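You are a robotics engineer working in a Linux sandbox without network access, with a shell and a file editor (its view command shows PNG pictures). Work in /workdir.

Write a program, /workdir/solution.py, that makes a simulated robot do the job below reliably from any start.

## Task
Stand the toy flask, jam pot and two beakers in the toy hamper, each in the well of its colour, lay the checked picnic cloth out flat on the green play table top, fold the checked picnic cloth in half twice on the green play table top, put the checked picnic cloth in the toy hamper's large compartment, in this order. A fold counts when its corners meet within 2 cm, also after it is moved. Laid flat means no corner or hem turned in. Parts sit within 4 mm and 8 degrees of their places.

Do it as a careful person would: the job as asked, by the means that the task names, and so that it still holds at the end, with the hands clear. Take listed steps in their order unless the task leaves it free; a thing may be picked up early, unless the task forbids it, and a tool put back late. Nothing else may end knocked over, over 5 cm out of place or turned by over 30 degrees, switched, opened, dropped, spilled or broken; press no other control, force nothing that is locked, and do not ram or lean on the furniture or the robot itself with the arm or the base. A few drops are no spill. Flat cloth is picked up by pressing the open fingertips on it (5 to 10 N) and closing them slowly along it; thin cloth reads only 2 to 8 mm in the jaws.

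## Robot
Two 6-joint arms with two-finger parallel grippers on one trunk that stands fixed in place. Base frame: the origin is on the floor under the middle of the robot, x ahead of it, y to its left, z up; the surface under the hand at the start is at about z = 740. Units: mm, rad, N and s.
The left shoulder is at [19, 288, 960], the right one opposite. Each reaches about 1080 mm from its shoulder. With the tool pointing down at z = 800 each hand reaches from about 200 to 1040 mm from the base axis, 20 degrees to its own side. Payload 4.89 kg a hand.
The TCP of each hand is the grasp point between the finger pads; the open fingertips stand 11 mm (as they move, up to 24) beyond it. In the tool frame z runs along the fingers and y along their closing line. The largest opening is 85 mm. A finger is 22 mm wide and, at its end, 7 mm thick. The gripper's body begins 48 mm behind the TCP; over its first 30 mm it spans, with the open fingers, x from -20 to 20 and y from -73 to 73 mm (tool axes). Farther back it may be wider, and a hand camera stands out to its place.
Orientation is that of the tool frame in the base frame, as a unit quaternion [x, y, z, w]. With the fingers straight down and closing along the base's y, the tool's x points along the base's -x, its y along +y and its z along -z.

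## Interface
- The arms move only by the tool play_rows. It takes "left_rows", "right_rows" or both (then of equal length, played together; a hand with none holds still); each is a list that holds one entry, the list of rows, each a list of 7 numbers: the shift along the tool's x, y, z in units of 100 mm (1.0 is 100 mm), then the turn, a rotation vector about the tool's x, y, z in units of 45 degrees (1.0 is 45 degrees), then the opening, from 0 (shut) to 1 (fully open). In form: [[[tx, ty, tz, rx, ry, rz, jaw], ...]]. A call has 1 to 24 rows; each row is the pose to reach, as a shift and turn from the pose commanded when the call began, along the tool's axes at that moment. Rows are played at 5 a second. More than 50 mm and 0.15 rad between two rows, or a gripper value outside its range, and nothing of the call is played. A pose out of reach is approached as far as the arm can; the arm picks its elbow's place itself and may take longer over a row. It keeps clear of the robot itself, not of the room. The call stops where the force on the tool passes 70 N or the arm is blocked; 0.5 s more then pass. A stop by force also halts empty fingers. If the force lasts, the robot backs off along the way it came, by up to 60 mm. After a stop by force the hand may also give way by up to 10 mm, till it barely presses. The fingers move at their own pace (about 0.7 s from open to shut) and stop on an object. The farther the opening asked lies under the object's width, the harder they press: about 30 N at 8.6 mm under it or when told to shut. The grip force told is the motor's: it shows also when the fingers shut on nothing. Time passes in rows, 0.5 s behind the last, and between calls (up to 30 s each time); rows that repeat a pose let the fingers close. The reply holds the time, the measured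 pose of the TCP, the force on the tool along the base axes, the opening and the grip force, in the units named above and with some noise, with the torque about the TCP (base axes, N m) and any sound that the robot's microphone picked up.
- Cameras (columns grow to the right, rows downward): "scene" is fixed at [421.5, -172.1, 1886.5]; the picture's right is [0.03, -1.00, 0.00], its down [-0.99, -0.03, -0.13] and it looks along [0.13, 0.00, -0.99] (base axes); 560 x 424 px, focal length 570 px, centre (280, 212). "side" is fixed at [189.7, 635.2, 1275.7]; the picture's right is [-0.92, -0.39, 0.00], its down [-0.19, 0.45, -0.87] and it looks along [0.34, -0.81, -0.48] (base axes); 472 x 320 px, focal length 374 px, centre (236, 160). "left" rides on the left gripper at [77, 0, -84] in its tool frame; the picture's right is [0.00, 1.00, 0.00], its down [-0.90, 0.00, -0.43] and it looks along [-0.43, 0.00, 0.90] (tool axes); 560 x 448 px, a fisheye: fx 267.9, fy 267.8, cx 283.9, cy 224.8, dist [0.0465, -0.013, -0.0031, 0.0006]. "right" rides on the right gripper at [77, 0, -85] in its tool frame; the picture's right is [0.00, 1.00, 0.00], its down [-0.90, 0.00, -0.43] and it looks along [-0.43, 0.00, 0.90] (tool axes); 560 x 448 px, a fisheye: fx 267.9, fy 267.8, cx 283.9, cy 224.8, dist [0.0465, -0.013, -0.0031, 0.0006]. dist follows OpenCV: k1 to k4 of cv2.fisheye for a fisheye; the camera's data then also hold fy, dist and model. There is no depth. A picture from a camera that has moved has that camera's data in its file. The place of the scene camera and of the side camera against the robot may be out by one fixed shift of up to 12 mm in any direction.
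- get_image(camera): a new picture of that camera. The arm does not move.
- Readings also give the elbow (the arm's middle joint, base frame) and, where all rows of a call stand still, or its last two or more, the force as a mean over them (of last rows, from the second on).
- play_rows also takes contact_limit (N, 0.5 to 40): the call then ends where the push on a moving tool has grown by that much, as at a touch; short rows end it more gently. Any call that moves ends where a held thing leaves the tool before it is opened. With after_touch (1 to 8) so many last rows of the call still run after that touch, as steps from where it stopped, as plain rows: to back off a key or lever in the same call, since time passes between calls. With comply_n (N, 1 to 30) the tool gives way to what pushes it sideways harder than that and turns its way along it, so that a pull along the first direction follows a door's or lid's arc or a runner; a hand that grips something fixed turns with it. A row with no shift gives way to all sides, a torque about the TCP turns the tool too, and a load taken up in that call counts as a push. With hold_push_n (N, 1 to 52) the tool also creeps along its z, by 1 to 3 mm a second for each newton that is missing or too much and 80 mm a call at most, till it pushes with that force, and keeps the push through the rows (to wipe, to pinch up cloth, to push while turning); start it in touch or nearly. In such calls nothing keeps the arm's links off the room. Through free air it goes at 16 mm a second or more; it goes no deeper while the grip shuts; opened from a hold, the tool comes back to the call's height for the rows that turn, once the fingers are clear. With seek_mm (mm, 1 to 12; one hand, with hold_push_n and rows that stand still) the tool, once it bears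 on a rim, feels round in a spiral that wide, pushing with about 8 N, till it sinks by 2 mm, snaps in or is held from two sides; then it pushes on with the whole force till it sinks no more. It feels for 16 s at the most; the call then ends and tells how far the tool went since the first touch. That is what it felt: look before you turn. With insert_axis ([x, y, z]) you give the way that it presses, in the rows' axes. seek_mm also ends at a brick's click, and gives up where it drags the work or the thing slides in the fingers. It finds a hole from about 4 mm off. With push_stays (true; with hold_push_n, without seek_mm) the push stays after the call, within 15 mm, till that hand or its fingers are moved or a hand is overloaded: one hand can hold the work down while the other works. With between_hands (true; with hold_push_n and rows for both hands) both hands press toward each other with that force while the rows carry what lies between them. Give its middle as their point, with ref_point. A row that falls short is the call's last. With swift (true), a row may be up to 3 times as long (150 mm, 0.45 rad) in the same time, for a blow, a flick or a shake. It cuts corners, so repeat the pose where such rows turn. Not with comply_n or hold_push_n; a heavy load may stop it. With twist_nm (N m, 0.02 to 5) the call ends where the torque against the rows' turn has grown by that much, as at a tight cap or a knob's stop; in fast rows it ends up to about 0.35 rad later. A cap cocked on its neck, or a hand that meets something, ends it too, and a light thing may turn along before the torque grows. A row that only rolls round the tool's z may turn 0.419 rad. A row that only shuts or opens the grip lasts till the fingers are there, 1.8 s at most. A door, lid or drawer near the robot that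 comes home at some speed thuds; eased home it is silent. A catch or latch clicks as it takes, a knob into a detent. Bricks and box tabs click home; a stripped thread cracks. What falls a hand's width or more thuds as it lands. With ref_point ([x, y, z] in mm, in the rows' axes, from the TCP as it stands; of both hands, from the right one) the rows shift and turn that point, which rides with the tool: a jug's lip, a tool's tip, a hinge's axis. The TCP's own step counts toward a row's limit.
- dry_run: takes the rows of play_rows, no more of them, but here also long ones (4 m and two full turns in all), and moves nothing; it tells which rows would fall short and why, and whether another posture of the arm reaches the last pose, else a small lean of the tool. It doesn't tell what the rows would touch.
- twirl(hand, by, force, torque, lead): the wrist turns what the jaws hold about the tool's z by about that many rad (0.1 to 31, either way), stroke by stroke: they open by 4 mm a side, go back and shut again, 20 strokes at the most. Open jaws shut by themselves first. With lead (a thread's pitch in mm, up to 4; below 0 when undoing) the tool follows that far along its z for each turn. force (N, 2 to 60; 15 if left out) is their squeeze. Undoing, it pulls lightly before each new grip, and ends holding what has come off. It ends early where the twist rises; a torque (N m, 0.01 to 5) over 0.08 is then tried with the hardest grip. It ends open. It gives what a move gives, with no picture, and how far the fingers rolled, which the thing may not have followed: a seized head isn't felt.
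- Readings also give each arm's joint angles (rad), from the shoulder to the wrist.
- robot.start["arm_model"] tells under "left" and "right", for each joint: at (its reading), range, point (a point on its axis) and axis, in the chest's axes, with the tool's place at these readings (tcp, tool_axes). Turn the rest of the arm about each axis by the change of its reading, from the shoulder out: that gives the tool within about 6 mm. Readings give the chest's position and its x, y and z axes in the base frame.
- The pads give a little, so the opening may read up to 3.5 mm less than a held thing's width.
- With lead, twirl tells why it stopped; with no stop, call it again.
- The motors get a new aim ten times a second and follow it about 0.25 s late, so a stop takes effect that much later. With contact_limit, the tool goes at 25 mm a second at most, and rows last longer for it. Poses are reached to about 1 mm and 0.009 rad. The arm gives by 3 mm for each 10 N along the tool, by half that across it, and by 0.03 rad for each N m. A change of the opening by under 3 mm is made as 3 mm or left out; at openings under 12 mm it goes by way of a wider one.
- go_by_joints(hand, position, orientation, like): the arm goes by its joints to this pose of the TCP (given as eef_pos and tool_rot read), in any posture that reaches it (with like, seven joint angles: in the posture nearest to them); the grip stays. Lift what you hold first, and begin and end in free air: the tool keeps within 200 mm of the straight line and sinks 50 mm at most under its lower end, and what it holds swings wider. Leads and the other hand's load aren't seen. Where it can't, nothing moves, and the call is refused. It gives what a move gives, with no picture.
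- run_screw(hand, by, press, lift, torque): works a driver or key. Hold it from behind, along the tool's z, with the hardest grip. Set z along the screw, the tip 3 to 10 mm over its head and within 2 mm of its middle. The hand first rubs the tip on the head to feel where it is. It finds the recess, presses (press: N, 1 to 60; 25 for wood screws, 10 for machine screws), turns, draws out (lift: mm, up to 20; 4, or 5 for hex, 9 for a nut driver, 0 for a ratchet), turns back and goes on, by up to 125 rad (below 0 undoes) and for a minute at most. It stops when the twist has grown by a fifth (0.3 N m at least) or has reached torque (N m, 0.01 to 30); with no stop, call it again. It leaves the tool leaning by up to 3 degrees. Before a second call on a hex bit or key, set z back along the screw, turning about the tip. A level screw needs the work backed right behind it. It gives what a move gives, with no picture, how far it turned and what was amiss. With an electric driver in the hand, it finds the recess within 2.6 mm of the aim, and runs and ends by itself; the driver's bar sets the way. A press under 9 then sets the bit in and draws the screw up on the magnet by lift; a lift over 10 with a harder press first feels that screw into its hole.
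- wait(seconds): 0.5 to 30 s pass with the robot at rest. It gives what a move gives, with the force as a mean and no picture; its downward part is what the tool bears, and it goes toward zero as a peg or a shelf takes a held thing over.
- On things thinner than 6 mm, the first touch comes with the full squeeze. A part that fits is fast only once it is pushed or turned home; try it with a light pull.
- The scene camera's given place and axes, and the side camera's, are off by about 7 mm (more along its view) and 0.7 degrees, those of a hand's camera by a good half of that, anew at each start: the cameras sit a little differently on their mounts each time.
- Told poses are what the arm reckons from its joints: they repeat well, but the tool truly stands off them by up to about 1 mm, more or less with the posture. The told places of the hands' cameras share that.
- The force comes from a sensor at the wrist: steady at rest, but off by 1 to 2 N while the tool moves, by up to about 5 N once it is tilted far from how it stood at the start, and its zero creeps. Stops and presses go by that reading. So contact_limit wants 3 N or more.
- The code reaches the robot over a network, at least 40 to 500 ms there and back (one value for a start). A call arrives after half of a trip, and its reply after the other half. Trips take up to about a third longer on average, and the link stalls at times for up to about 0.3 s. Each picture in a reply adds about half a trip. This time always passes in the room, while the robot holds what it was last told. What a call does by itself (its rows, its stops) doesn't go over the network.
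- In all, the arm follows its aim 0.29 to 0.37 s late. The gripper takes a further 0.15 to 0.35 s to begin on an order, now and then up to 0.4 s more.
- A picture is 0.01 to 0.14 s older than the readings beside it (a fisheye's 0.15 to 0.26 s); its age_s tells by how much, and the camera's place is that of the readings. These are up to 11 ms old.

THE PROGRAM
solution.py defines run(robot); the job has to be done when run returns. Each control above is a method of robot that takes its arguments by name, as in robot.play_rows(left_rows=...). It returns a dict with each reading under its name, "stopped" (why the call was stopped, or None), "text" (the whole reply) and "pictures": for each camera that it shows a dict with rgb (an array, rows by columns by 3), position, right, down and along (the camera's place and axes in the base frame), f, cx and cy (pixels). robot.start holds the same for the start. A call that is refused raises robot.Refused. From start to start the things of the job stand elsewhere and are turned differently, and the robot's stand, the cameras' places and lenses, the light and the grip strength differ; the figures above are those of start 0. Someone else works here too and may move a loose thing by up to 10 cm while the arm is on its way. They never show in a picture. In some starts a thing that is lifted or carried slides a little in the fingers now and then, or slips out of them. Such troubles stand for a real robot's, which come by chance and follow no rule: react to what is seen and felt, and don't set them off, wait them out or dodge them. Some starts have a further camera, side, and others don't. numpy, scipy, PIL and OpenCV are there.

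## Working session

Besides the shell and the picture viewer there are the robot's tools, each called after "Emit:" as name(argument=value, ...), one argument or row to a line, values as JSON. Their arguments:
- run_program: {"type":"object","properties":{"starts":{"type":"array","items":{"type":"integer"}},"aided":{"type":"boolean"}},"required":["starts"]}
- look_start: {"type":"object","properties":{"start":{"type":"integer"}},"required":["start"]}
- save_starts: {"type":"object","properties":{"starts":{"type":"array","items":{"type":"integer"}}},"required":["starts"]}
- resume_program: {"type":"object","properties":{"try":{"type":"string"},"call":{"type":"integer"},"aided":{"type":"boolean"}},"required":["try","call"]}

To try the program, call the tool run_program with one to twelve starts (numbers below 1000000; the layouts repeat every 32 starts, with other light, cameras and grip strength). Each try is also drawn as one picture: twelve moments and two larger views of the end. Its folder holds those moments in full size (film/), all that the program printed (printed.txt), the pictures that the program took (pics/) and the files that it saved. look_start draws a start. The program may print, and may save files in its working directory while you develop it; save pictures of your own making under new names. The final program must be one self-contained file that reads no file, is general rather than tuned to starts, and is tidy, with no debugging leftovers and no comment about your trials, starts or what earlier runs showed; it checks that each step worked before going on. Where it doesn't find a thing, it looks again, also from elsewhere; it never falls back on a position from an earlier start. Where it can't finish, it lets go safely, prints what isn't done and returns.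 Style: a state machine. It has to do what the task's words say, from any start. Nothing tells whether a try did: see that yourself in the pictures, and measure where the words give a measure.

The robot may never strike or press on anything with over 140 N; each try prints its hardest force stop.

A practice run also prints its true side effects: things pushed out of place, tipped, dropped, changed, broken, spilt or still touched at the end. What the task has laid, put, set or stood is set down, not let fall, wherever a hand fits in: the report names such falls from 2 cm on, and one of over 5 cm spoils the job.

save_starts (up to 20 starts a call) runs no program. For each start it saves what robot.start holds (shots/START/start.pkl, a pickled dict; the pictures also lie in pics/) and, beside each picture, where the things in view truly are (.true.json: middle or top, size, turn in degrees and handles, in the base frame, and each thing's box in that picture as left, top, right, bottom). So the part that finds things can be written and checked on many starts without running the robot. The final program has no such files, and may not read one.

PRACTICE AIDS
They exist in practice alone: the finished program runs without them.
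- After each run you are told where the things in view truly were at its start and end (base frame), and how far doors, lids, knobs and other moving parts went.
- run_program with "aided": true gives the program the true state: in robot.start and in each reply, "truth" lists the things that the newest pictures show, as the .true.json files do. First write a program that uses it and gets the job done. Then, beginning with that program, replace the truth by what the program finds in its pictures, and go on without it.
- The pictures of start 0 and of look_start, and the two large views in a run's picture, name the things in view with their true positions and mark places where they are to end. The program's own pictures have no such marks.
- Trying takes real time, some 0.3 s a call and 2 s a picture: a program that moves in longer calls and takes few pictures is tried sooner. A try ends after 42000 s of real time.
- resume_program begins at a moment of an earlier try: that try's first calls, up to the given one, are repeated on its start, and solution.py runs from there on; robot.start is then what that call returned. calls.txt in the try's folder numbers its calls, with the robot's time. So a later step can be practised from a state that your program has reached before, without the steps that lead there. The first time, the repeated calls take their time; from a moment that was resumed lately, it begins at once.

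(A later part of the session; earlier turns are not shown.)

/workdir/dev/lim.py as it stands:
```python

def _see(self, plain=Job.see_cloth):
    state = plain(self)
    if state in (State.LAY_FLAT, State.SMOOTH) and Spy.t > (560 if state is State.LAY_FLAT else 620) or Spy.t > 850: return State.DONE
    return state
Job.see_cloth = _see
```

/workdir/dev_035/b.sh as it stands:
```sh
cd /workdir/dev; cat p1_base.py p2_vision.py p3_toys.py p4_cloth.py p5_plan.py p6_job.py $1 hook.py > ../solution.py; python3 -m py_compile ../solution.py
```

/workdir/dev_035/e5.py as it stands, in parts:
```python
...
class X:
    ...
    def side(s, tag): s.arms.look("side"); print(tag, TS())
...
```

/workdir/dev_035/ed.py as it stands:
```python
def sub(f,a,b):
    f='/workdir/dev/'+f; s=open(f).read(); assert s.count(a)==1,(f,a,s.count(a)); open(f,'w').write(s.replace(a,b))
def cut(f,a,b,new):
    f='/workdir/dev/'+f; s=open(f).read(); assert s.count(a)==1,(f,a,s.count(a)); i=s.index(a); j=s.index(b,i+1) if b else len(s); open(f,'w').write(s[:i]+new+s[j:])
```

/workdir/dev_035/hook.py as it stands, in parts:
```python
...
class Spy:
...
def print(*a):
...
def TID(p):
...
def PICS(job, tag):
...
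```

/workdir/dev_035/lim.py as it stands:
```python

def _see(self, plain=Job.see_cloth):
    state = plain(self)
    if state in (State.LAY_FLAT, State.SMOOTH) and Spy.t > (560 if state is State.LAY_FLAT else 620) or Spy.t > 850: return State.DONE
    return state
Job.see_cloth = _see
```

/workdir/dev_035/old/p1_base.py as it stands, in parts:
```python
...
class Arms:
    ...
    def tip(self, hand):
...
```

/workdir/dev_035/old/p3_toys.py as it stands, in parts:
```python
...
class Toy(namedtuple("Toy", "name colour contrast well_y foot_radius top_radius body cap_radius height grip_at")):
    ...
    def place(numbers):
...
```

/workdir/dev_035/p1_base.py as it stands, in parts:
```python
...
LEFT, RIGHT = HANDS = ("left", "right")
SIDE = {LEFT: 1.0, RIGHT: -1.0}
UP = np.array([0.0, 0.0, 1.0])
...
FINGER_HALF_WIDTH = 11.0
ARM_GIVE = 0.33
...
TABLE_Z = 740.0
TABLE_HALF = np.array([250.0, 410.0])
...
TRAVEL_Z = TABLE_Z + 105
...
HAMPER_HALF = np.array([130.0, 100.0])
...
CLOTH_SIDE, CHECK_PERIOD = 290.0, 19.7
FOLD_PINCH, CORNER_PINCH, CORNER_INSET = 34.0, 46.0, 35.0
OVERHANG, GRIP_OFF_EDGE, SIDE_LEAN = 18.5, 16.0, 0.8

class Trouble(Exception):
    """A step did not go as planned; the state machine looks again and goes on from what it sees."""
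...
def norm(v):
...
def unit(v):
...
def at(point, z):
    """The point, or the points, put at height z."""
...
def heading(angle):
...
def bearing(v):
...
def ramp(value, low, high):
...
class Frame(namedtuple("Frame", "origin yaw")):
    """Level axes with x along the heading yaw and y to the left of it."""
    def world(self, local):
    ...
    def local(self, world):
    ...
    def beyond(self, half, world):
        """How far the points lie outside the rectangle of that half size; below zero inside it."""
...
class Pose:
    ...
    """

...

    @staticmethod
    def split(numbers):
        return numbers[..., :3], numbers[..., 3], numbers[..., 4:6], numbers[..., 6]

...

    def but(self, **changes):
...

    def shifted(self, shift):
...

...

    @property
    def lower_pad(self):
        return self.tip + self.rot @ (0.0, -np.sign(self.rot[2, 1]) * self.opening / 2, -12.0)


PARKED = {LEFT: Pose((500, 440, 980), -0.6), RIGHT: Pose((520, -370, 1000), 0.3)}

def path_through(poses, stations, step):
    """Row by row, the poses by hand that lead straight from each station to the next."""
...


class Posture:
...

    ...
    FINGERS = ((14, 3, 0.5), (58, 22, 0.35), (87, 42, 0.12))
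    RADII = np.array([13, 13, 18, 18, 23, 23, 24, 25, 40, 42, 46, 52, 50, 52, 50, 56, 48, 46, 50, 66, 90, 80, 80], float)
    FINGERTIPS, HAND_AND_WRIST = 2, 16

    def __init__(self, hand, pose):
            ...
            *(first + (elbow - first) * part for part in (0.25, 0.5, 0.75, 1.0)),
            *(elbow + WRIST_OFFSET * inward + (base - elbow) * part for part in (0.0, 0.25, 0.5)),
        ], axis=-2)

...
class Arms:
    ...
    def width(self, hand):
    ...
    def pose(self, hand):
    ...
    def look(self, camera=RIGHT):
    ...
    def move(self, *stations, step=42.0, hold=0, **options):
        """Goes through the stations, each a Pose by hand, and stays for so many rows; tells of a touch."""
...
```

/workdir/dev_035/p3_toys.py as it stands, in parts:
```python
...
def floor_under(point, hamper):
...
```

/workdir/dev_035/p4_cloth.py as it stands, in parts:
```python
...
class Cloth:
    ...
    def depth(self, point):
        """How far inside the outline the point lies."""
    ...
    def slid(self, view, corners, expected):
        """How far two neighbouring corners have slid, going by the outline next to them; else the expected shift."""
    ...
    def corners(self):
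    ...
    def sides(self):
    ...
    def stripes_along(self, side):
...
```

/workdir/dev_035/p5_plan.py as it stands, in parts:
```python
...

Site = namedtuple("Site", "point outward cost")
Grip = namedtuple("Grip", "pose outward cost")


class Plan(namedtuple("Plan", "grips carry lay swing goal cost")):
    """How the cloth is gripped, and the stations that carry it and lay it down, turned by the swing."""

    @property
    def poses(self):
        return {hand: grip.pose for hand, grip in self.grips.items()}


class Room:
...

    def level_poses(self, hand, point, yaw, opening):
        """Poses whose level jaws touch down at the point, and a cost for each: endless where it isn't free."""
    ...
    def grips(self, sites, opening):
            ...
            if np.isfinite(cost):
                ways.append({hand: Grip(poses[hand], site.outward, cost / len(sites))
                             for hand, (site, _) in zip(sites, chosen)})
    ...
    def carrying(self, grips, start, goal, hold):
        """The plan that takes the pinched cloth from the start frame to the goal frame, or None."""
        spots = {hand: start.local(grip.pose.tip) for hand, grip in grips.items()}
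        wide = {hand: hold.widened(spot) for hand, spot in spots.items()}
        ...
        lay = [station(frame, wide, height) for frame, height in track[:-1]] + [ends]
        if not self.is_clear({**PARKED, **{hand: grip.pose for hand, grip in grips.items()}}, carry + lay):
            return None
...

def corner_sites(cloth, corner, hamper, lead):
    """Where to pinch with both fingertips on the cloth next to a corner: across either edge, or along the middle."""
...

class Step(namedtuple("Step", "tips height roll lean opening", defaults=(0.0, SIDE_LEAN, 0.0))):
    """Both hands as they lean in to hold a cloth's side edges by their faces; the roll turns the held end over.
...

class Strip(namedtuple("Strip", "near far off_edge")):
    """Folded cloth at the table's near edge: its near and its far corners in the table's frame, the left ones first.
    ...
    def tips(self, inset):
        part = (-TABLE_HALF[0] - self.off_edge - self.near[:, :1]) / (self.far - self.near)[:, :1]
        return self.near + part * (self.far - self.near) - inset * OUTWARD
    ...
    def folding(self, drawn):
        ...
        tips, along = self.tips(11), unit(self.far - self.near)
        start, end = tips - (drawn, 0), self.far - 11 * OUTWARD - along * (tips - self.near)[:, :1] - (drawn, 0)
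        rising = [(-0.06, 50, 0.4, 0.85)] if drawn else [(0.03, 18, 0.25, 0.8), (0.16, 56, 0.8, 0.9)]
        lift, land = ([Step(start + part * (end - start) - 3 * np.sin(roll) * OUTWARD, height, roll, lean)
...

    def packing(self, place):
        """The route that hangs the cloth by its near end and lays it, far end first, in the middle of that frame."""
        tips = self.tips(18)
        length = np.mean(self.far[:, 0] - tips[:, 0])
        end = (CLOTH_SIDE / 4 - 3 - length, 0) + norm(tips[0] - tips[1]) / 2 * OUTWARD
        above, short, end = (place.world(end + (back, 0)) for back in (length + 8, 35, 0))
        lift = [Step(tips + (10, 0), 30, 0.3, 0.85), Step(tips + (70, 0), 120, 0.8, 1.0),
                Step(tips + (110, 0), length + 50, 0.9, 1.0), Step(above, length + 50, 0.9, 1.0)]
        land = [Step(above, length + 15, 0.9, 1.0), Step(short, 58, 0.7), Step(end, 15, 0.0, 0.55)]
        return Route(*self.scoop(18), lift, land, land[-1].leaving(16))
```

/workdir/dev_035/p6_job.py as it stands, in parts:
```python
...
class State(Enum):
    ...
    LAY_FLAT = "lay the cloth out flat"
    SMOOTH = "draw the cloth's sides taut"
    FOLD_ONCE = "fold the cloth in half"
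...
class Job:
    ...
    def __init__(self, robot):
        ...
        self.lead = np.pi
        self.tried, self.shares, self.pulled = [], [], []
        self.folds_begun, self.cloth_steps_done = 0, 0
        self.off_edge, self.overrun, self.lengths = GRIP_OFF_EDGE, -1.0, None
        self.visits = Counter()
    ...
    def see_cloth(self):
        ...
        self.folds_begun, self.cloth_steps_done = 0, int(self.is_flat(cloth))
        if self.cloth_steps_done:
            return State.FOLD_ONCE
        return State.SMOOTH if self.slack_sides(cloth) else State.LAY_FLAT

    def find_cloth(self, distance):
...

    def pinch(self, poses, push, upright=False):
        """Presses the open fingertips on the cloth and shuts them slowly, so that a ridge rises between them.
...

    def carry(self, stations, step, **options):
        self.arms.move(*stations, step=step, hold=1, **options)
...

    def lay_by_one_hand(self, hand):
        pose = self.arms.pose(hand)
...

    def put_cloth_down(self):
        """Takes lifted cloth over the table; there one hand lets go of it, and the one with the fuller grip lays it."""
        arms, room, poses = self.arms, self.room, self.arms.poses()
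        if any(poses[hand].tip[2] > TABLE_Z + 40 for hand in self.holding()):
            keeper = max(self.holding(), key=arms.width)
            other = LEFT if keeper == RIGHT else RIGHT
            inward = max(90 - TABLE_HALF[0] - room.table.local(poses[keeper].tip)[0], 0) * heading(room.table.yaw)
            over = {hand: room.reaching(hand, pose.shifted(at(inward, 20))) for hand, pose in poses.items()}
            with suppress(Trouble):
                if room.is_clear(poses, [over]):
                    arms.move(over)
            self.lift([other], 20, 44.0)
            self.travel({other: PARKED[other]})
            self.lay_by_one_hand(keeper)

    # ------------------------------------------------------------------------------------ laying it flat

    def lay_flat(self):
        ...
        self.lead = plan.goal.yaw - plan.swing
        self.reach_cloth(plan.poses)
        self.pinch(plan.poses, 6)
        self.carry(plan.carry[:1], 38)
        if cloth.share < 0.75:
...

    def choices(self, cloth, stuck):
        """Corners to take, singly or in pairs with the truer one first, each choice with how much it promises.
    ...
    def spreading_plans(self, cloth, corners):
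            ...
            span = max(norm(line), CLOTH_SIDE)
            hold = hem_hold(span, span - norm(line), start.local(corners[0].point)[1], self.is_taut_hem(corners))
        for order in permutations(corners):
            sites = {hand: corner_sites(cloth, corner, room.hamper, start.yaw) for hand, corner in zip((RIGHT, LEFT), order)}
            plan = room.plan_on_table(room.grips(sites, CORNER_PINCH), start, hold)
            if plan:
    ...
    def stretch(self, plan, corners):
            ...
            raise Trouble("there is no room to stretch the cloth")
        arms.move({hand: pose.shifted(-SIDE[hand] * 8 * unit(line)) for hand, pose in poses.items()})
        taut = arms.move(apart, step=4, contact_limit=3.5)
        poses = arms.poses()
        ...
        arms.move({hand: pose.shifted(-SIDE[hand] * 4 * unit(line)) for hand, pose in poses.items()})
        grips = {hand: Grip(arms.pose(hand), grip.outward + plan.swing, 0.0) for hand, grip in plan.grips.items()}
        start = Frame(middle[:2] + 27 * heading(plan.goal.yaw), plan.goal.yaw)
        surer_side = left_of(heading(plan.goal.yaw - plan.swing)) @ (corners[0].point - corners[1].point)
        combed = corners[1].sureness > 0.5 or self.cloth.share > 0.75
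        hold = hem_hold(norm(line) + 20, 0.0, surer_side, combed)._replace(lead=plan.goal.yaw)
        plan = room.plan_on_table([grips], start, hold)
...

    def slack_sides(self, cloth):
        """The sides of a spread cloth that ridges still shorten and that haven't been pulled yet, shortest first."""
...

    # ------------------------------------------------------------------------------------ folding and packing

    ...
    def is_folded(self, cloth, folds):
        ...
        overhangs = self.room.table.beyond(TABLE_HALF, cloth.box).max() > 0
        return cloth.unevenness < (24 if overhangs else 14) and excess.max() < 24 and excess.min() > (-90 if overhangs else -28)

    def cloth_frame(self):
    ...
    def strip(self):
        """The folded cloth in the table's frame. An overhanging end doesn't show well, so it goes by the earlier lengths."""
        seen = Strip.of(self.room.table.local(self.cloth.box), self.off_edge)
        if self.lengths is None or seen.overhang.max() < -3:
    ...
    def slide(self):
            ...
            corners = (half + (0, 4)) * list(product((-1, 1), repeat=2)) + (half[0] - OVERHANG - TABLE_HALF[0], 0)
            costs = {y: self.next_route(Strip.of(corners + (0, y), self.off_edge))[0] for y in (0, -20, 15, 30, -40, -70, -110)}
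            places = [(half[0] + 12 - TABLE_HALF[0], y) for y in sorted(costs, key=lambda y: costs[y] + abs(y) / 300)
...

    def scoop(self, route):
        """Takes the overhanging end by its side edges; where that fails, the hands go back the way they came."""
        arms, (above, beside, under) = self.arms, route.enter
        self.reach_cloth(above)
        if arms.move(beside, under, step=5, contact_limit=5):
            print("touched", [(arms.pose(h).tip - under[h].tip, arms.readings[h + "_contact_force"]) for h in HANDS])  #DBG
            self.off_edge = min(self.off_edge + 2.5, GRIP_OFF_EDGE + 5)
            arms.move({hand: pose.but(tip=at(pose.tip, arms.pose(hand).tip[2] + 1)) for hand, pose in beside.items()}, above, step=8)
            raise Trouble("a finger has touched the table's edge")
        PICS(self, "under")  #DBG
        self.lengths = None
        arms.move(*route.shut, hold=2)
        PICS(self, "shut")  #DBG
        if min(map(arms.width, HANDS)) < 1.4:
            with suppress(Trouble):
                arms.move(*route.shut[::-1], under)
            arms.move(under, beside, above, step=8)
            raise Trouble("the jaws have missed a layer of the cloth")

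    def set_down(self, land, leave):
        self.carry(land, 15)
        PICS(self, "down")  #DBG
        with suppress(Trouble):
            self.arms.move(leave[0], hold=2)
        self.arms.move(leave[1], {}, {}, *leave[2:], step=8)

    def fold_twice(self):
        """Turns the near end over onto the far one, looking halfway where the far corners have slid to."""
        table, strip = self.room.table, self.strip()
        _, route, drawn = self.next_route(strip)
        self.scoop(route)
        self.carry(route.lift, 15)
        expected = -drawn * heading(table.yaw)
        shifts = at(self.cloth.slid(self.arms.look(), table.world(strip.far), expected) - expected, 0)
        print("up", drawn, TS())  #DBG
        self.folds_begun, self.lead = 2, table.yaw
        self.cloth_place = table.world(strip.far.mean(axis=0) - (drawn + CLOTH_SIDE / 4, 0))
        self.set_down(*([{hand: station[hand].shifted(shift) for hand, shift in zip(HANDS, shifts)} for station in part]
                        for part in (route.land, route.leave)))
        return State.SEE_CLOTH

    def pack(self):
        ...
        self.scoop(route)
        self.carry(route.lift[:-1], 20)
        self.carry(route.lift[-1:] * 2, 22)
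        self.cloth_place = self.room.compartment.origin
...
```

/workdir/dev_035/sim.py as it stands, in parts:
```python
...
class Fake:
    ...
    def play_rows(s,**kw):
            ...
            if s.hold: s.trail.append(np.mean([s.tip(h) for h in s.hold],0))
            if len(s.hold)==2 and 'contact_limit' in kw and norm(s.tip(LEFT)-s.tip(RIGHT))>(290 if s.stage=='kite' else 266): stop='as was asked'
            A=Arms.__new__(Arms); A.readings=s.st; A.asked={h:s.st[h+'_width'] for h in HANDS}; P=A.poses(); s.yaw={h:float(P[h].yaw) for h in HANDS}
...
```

```bash
cd /workdir/dev; cat > e1.py <<'EOF'
from ed import *
# 1 posture
sub('p1_base.py',"48, 46, 50, 66, 90, 80, 80], float)","48, 46, 50, 66,\n                      100, 80, 80, 75, 105], float)")
sub('p1_base.py',"for part in (0.0, 0.25, 0.5)),","for part in (0.0, 0.25, 0.5, 0.75, 1.0)),")
sub('p1_base.py',"OVERHANG, GRIP_OFF_EDGE, SIDE_LEAN = 18.5, 16.0, 0.8","OVERHANG, GRIP_OFF_EDGE, SIDE_LEAN = 18.5, 13.0, 0.8")
# 2 side pinches
sub('p5_plan.py','''Site = namedtuple("Site", "point outward cost")
Grip = namedtuple("Grip", "pose outward cost")


class Plan(namedtuple("Plan", "grips carry lay swing goal cost")):
    """How the cloth is gripped, and the stations that carry it and lay it down, turned by the swing."""

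    @property
    def poses(self):
        return {hand: grip.pose for hand, grip in self.grips.items()}
''','''Site = namedtuple("Site", "point outward cost draw", defaults=(0.0,))
Plan = namedtuple("Plan", "grips carry lay swing goal cost")


class Grip(namedtuple("Grip", "pose outward cost draw", defaults=(0.0, 0.0))):
    """Where open fingertips touch down on the cloth, and how far the hand draws inward while they shut."""

    @property
    def shift(self):
        return at(-self.draw * heading(self.outward), 0.0)


def poses_of(grips):
    return {hand: grip.pose for hand, grip in grips.items()}
''')
sub('p5_plan.py',"Grip(poses[hand], site.outward, cost / len(sites))","Grip(poses[hand], site.outward, cost / len(sites), site.draw)")
sub('p5_plan.py',"spots = {hand: start.local(grip.pose.tip) for hand, grip in grips.items()}","spots = {hand: start.local(grip.pose.tip + grip.shift) for hand, grip in grips.items()}")
sub('p5_plan.py',"{**PARKED, **{hand: grip.pose for hand, grip in grips.items()}}, carry + lay","{**PARKED, **poses_of(grips)}, carry + lay")
cut('p5_plan.py','def corner_sites(','class Step(','''def corner_sites(cloth, corner, hamper, lead, paired):
    """Where to pinch with both fingertips on the cloth next to a corner: across either edge, or along the middle.

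    A hem held at both ends is best pinched along its length, for a flap that leads the way is apt to turn under.
    """
    middle, sites = unit(corner.sides.sum(axis=0)), []
    for inward in (*(unit(middle - side * (side @ middle)) for side in corner.sides), middle):
        if inward is middle:
            spots, cost = corner.point + (CORNER_INSET + np.arange(8, 24, 3)[:, None]) * middle, 0.5 * ramp(corner.angle, 0.9, 1.4)
        else:
            along = unit(middle - inward * (inward @ middle))
            spots, cost = corner.point + CORNER_INSET * inward + np.arange(14, 40, 3)[:, None] * along, 0.0
        leading = -inward @ heading(lead)
        cost, draw = cost + (0.8 * abs(leading) if paired else 0.4 * (1 - leading)), paired * CORNER_PINCH / 4 * (1 - leading ** 2)
        for index, spot in enumerate(spots):
            if cloth.depth(spot + 26 * inward) > 7 and cloth.depth(spot - 22 * inward) > 2:
                sites.append(Site(at(spot, floor_under(spot, hamper) + 5), bearing(-inward), cost + 0.12 * index, draw))
                break
    return sites


''')
# ways down
sub('p5_plan.py','''    def level_poses(self''','''    def ways_down(self, tips):
        """Series of shifts that bring cloth held at these tips onto a free part of the table, the simplest first."""
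        def is_free(points, margin):
            return max(self.table.beyond(TABLE_HALF, points).max(), -self.hamper.beyond(HAMPER_HALF, points).min()) < -margin

        height = tips[:, 2].min() - TABLE_Z
        spots = self.table.world(list(product(range(-130, 131, 65), range(-280, 41, 40))))
        if height < 130 and is_free(tips, 5):
            yield [(12 - height) * UP]
        for spot in sorted(spots, key=lambda spot: norm(spot - HANDY_PLACE)):
            across, rise = spot - tips[:, :2].mean(axis=0), max(300 - height, 0)
            if is_free(tips[:, :2] + across, 90):
                yield [rise * UP, at(across, rise), at(across, 12 - height)]

    def level_poses(self''')
# strip
cut('p5_plan.py','class Strip(','    @property\n    def overhang','''class Strip(namedtuple("Strip", "near far")):
    """Folded cloth at the table's near edge: its near and its far corners in the table's frame, the left ones first."""

    @classmethod
    def of(cls, corners):
        return cls(*(end[np.argsort(-end[:, 1])] for end in corners[np.argsort(corners[:, 0])].reshape(2, 2, 2)))

''')
sub('p5_plan.py',"- self.off_edge -","- GRIP_OFF_EDGE -")
sub('p5_plan.py',"""        start, end = tips - (drawn, 0), self.far - 11 * OUTWARD - along * (tips - self.near)[:, :1] - (drawn, 0)
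""","""        beyond_tips = (tips - self.near)[:, :1] + 4 + drawn / 30
        start, end = tips - (drawn, 0), self.far - 11 * OUTWARD - along * beyond_tips - (drawn, 0)
""")
cut('p5_plan.py','    def packing(self',None,'''    def packing(self, place):
        """The route that hangs the cloth by its near end and lays it, far end first, in the middle of that frame.

        The hands come a little closer, since rolling them stretches the cloth between their fingertips.
        """
        tips = self.tips(18 + 5)
        length = np.mean(self.far[:, 0] - tips[:, 0])
        end = (CLOTH_SIDE / 4 - 6 - length, 0) + norm(tips[0] - tips[1]) / 2 * OUTWARD
        above, short, end = (place.world(end + (back, 0)) for back in (length + 8, 35, 0))
        lift = [Step(tips, 12), Step(tips + (10, 0), 30, 0.3, 0.85), Step(tips + (70, 0), 120, 0.8, 1.0),
                Step(tips + (110, 0), length + 50, 0.9, 1.0), Step(above, length + 50, 0.9, 1.0)]
        land = [Step(above, length + 15, 0.9, 1.0), Step(short, 58, 0.7), Step(end + 2 * OUTWARD, 15, 0.0, 0.55)]
        return Route(*self.scoop(18), lift, land, land[-1].leaving(16))
''')
f='p6_job.py'
sub(f,'"draw the cloth\'s sides taut"','"smooth the cloth"')
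sub(f,"self.off_edge, self.overrun, self.lengths = GRIP_OFF_EDGE, -1.0, None","self.overrun, self.lengths = -1.0, None")
sub(f,"""        if self.cloth_steps_done:
            return State.FOLD_ONCE
        return State.SMOOTH if self.slack_sides(cloth) else State.LAY_FLAT
""","""        return State.FOLD_ONCE if self.cloth_steps_done else self.flattening_step()
""")
cut(f,'    def pinch(self','    def carry(self','''    def pinch(self, grips, push, upright=False):
        """Presses the open fingertips on the cloth and shuts them slowly, so that a ridge rises between them.

        For a ridge that stays upright, the jaws clamp it only once the fingertips are just off the table.
        """
        arms = self.arms
        self.reach_cloth(poses_of(grips))
        for wider in (0, 8, 16):
            opening = wider + float(max(grip.pose.opening for grip in grips.values()))
            if wider:
                arms.move(*({hand: grip.pose.but(opening=opening).shifted(rise * UP) for hand, grip in grips.items()}
                            for rise in (10, 10, 0)))
            openings = [opening] * 5 + list(np.linspace(opening, 12, int(opening) // 6)[1:]) + [0.0] * 2 * (not upright)
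            now = arms.poses(grips)
            with suppress(Trouble):
                arms.move(*({hand: now[hand].but(opening=jaw).shifted(grip.shift * (1 - jaw / opening))
                             for hand, grip in grips.items()} for jaw in openings), hold_push_n=push + wider / 4)
            W = [arms.width(hand) for hand in grips]  #DBG
            eased = {hand: pose.shifted((2 + ARM_GIVE * push) * UP) for hand, pose in arms.poses(grips).items()}
            with suppress(Trouble):
                arms.move(eased, {hand: pose.but(opening=0.0) for hand, pose in eased.items()}, step=3, hold=1)
            print("pinched", W, [(hand[0], arms.width(hand), round(arms.pose(hand).tip[2] - 740, 1), round(float(norm(grips[hand].pose.lean)), 1)) for hand in grips])  #DBG
            grips = {hand: grip for hand, grip in grips.items() if hand not in self.holding()}
            if not grips:
                return
        raise Trouble("the pinch missed the cloth")

''')
cut(f,'    def lay_by_one_hand','    # ------------------------------------------------------------------------------------ laying it flat','''    def put_cloth_down(self):
        """Lowers lifted cloth onto the table; a hand that has lost its hold goes along."""
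        arms, room = self.arms, self.room
        for attempt in range(3):
            poses = arms.poses()
            tips = np.array([poses[hand].tip for hand in self.holding()]).reshape(-1, 3)
            if np.all(tips[:, 2] < TABLE_Z + 25):
                return
            ways = ([{hand: room.reaching(hand, poses[hand].shifted(shift)) for hand in HANDS if arms.asked[hand] == 0}
                     for shift in shifts] for shifts in room.ways_down(tips))
            for stations in islice((way for way in ways if room.is_clear(poses, way)), attempt, attempt + 1):
                self.cloth_place = next(iter(stations[-1].values())).tip[:2]
                with suppress(Trouble):
                    arms.move(*stations, step=25)

''')
sub(f,"""        self.reach_cloth(plan.poses)
        self.pinch(plan.poses, 6)
""","""        self.pinch(plan.grips, 6)
""")
sub(f,"""        self.reach_cloth(plan.poses)
        self.pinch(plan.poses, 8, upright=True)
""","""        self.pinch(plan.grips, 8, upright=True)
""")
cut(f,'    @staticmethod\n    def is_flat','    def choices(','''    def is_flat(self, cloth):
        """The outline is the whole square out to its corners, and no stripe is missing along any side."""
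        return (cloth.unevenness < 15 and not self.turned_corners(cloth) and np.all(np.abs(cloth.sides - CLOTH_SIDE) < 11)
                and all(cloth.stripes_along(side)[1][-1] > CLOTH_SIDE - 1 for side in range(4)))

    def turned_corners(self, cloth):
        return [corner for corner in cloth.box if -cloth.depth(corner) > 9.5 + 3 * ramp(self.visits[State.LAY_FLAT], 9, 18)]

''')
sub(f,"""            hold = hem_hold(span, span - norm(line), start.local(corners[0].point)[1], self.is_taut_hem(corners))
""","""            taut = self.is_taut_hem(corners)
            hold = hem_hold(span, 0.0 if taut else span - norm(line), start.local(corners[0].point)[1], taut)
""")
sub(f,"""            sites = {hand: corner_sites(cloth, corner, room.hamper, start.yaw) for hand, corner in zip((RIGHT, LEFT), order)}
""","""            sites = {hand: corner_sites(cloth, corner, room.hamper, start.yaw, len(corners) == 2)
                     for hand, corner in zip((RIGHT, LEFT), order)}
""")
sub(f,"""        grips = {hand: Grip(arms.pose(hand), grip.outward + plan.swing, 0.0) for hand, grip in plan.grips.items()}
        start = Frame(middle[:2] + 27 * heading(plan.goal.yaw), plan.goal.yaw)
""","""        grips = {hand: Grip(arms.pose(hand), grip.outward + plan.swing) for hand, grip in plan.grips.items()}
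        start = Frame(middle[:2] + 20 * heading(plan.goal.yaw), plan.goal.yaw)
        span = norm(line) + sum(10 + 3 * grip.draw for grip in plan.grips.values())
""")
sub(f,"hem_hold(norm(line) + 20, 0.0,","hem_hold(span, 0.0,")
cut(f,'    def slack_sides(','    # ------------------------------------------------------------------------------------ folding and packing','''    def flaws(self):
        """What is yet to be smoothed on a spread cloth: the ends of sides that ridges shorten, then corners that stand up."""
        cloth = self.cloth
        if cloth.share < 0.78 or cloth.unevenness > 32:
            return []
        ends = np.stack([cloth.tips, np.roll(cloth.tips, -1, axis=0)], axis=1)
        lengths = np.clip(norm(ends[:, 1] - ends[:, 0]), cloth.sides - 4, cloth.sides)
        flaws = [ends[side] for side in np.argsort(lengths) if lengths[side] < CLOTH_SIDE - 9]
        flaws += [corner[None] for corner in self.turned_corners(cloth) if cloth.share > 0.93]
        return [flaw for flaw in flaws if all(norm(flaw.mean(axis=0) - place) > 80 for place in self.smoothed)]

    def flattening_step(self):
        return State.SMOOTH if self.flaws() else State.LAY_FLAT

    def smooth(self):
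        flaw = self.flaws()[0]
        self.smoothed.append(flaw.mean(axis=0))
        if not (self.pull_side if len(flaw) == 2 else self.stroke_corner)(*flaw):
            return self.flattening_step()
        self.lift(HANDS, 40, 0.0)
        return State.SEE_CLOTH

    def strokes(self, spots, shifts):
        """Poses of the shut fingertips on two spots of the cloth and their poses after these shifts, or None."""
        room, line = self.room, bearing(spots[1] - spots[0])
        sites = [[Site(at(spot, TABLE_Z + 8), line + skew, 0.2 * abs(skew)) for skew in (0, -0.8, 0.8, 1.57)] for spot in spots]
        ways = [grips for hands in permutations(HANDS) for grips in room.grips(dict(zip(hands, sites)), 0.0)]
        for poses in map(poses_of, sorted(ways, key=lambda grips: sum(grip.cost for grip in grips.values()))):
            ends = {hand: room.reaching(hand, poses[hand].shifted(at(shift, 0))) for hand, shift in zip(poses, shifts)}
            if room.is_clear(poses, [ends]) and room.way(self.arms.poses(), poses, TRAVEL_Z):
                return poses, ends
        return None

    def pull_side(self, one, other):
        """Presses a fingertip on each end of the side, or else of a line farther in, and draws the two apart."""
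        cloth, middle, along = self.cloth, (one + other) / 2, unit(other - one)
        for inset in (16, 40, 70, 100):
            line = middle + inset * unit(cloth.centre - middle) + np.arange(-170, 171)[:, None] * along
            line = line[[cloth.depth(point) > 0 for point in line]]
            stroke = max(CLOTH_SIDE + 8 - len(line), 8) / 2 * along
            if found := self.strokes(line[[9, -10]], (-stroke, stroke)):
                poses, apart = found
                self.reach_cloth(poses)
                self.arms.move(*[poses] * 6, apart, step=3, hold=1, hold_push_n=5)
                print("pulled", [TID(p) for p in (one, other)], int(norm(other - one)), inset, [(round(self.arms.pose(h).tip[2] - 740, 1), round(float(norm(poses[h].lean)), 1)) for h in HANDS])  #DBG
                return True
        return False

    def stroke_corner(self, corner):
        """One hand holds the cloth down farther in while the other strokes it out over the corner."""
        outward = unit(corner - self.cloth.centre)
        for distance in (200, 270, 340):
            if found := self.strokes(corner - np.outer((distance, 50), outward), (0 * outward, 55 * outward)):
                (holder, stroker), (poses, ends) = found[0], found
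                self.reach_cloth(poses)
                self.arms.move({holder: poses[holder]}, hold=5, hold_push_n=10, push_stays=True)
                self.arms.move(*[{stroker: poses[stroker]}] * 7, {stroker: ends[stroker]}, step=5, hold=1, hold_push_n=4)
                print("stroked", TID(corner - 10 * outward), distance, round(-self.cloth.depth(corner), 1), [(round(self.arms.pose(h).tip[2] - 740, 1), round(float(norm(poses[h].lean)), 1)) for h in poses])  #DBG
                return True
        return False

''')
sub(f,"self.tried, self.shares, self.pulled = [], [], []","self.tried, self.shares, self.smoothed = [], [], []")
sub(f,"        self.pulled = []\n","        self.smoothed = []\n")
sub(f,"""        return cloth.unevenness < (24 if overhangs else 14) and excess.max() < 24 and excess.min() > (-90 if overhangs else -28)
""","""        return (cloth.unevenness < (24 if overhangs else 14) and excess.max() < 24
                and excess.min() > (-90 if overhangs else -28 if folds == 1 else -46))
""")
sub(f,"Strip.of(self.room.table.local(self.cloth.box), self.off_edge)","Strip.of(self.room.table.local(self.cloth.box))")
sub(f,"Strip.of(corners + (0, y), self.off_edge)","Strip.of(corners + (0, y))")
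cut(f,'    def scoop(self, route)','    def set_down(','''    def scoop(self, route):
        """Takes the overhanging end by its side edges, close to the table; on a miss the hands go back the way they came."""
        arms, ahead = self.arms, at(heading(self.room.table.yaw), 0)
        above, beside = (shifted(station, dict.fromkeys(HANDS, -6 * ahead)) for station in route.enter[:2])
        self.reach_cloth(above)
        if arms.move(beside, step=6, contact_limit=5):
            arms.move(above, step=8)
            raise Trouble("a finger has come down on the table's edge")
        shifts = {hand: self.feel_edge(hand, route.enter[1][hand], ahead) for hand in HANDS}
        beside, under, *shut = (shifted(station, shifts) for station in (*route.enter[1:], *route.shut))
        arms.move(beside, under, step=6)
        PICS(self, "under")  #DBG
        self.lengths = None
        arms.move(*shut, hold=2)
        PICS(self, "shut")  #DBG
        if min(map(arms.width, HANDS)) < 1.4:
            with suppress(Trouble):
                arms.move(*shut[::-1], under)
            arms.move(under, beside, above, step=8)
            raise Trouble("the jaws have missed a layer of the cloth")

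    def feel_edge(self, hand, pose, ahead):
        """The shift that puts the hand's lower finger as close to the table's edge as the pose means it to be."""
        gap = GRIP_OFF_EDGE - FINGER_HALF_WIDTH
        touched = self.arms.move({hand: pose.shifted((gap + 7) * ahead)}, step=1.2, hold=1, contact_limit=4)
        reached = (self.arms.pose(hand).tip - pose.tip) @ ahead
        print("felt", hand, touched, "x %.1f off %.1f" % (self.arms.pose(hand).tip[0] + 11, reached - gap), self.arms.readings[hand + "_contact_force"])  #DBG
        shift = np.clip(reached - gap - 1, -6, 5) * touched * ahead
        self.arms.move({hand: pose.shifted(shift)})
        return shift

''')
sub(f,"""        shifts = at(self.cloth.slid(self.arms.look(), table.world(strip.far), expected) - expected, 0)
""","""        shifts = dict(zip(HANDS, at(self.cloth.slid(self.arms.look(), table.world(strip.far), expected) - expected, 0)))
""")
sub(f,"""        self.set_down(*([{hand: station[hand].shifted(shift) for hand, shift in zip(HANDS, shifts)} for station in part]
                        for part in (route.land, route.leave)))
""","""        self.set_down(*([shifted(station, shifts) for station in part] for part in (route.land, route.leave)))
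""")
sub(f,"        self.carry(route.lift[:-1], 20)\n","        self.carry(route.lift[:1] * 3 + route.lift[1:-1], 16)\n")
sub('p1_base.py','''def path_through(''','''def shifted(station, shifts):
    return {hand: pose.shifted(shifts[hand]) for hand, pose in station.items()}


def path_through(''')
EOF
python3 e1.py && sh b.sh lim.py && grep -n "plan.poses\|off_edge\|slack_sides\|pulled" p*.py | cut -c1-120
```

```text
p6_job.py:609:                print("pulled", [TID(p) for p in (one, other)], int(norm(other - one)), inset, [(round(sel
```

```bash
cd /workdir/dev; python3 - <<'EOF'
from ed import *
sub('p5_plan.py',"CLOTH_SIDE / 4 - 6 - length","CLOTH_SIDE / 4 - 3 - length")
sub('sim.py',"(290 if s.stage=='kite' else 266)","(290 if s.stage=='kite' else 266)-sum(33*abs(s.R(h)[:,1]@unit(s.tip(LEFT)-s.tip(RIGHT)))**2 for h in HANDS)")
EOF
sh b.sh lim.py; (timeout 550 python3 sim.py 24 2 30 0 14 3 16 > /tmp/a.txt 2>&1 &  timeout 550 python3 sim.py 12 9 5 1 20 4 15 > /tmp/b.txt 2>&1; wait); cut -c1-330 /tmp/a.txt /tmp/b.txt
```

```text
24 [ 500 -117] kite as flat half quarter packed 524s cpu31 [-3. 17.] costs 0.9@150 1.5@0 2.8@-165 2.2@0 ['-3. 69.] [ 311.2 -307.   730.2   -3.1   -0.1   -0.5   50. ] [ 320.8 -434.2  735.2    0.    -0.     0.7   50. ]']
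2 [500  83] kite as flat half quarter packed 490s cpu30 [-0.  8.] costs 0.5@135 1.1@0 2.6@-90 0.3@0 []
30 [600 -17] kite as flat half quarter packed 503s cpu28 [ 0. 10.] costs 0.7@150 1.3@0 2.9@-165 0.5@0 []
0 [600  83] kite as flat half quarter packed 487s cpu31 [ 0. 12.] costs 0.7@150 1.1@0 2.6@-90 0.3@0 []
14 [ 650 -167] kite as flat half quarter packed 514s cpu30 [-3. 13.] costs 1.2@119 3.0@-180 3.0@0 2.3@0 []
3 [650  33] kite as flat half quarter packed 488s cpu30 [ 0. 14.] costs 0.6@119 1.1@0 2.9@-105 0.4@0 []
16 [650  83] kite as flat half quarter packed 493s cpu34 [  0. -10.] costs 0.7@150 1.1@0 1.5@-90 0.3@0 ['9. -10.] [ 560.9    6.6 1030.    -1.5   -0.    -0.     2. ] [ 752.2   18.2 1030.     1.     0.    -0.     2. ]']
12 [700 -17] kite as flat half quarter packed 498s cpu24 [ 0. 11.] costs 0.7@119 1.9@0 3.1@-165 0.6@0 []
9 [700  83] kite as flat half quarter packed 497s cpu30 [ 0. 17.] costs 0.7@119 1.1@0 2.7@-119 0.3@0 []
5 [750 -17] kite as flat half quarter packed 506s cpu32 [-2.  8.] costs 0.9@119 2.0@75 2.8@-180 0.9@0 []
1 [750  33] kite as flat half quarter packed 509s cpu33 [-0. 12.] costs 0.8@119 1.8@59 2.3@-165 0.7@0 []
20 [750  83] kite as flat half quarter packed 493s cpu41 [ 0. 12.] costs 0.6@119 1.6@0 2.0@-105 0.3@0 []
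4 [800  83] kite as flat half quarter packed 495s cpu37 [-2. 17.] costs 0.7@105 2.0@0 2.5@-90 0.4@0 []
15 [850  33] kite as flat half quarter packed 505s cpu31 [-5.  9.] costs 1.0@105 3.1@0 6.1@-165 1.6@0 ['-5. 42.] [ 739.7 -253.9  749.3    0.4    0.4    0.2    2. ] [ 813.2 -442.2  745.     0.4    0.    -0.     2. ]', '-5. 42.] [ 739.7 -253.9  753.3    0.4    0.4    0.2    2. ] [ 813.2 -442.2  749.     0.4    0.    -0.     2. ]']
```

```bash
cd /workdir/dev; python3 - <<'EOF'
from ed import *
sub('p6_job.py',"""        arms.move({hand: pose.shifted(-SIDE[hand] * 8 * unit(line)) for hand, pose in poses.items()})
""","""        closer = {hand: pose.shifted(-SIDE[hand] * 8 * unit(line)) for hand, pose in poses.items()}
        if room.is_clear(poses, [closer]):
            arms.move(closer)
""")
sub('lim.py',"(560 if state is State.LAY_FLAT else 620) or Spy.t > 850","(640 if state is State.LAY_FLAT else 700) or Spy.t > 950")
EOF
sh b.sh lim.py
```

```text
(no output)
```

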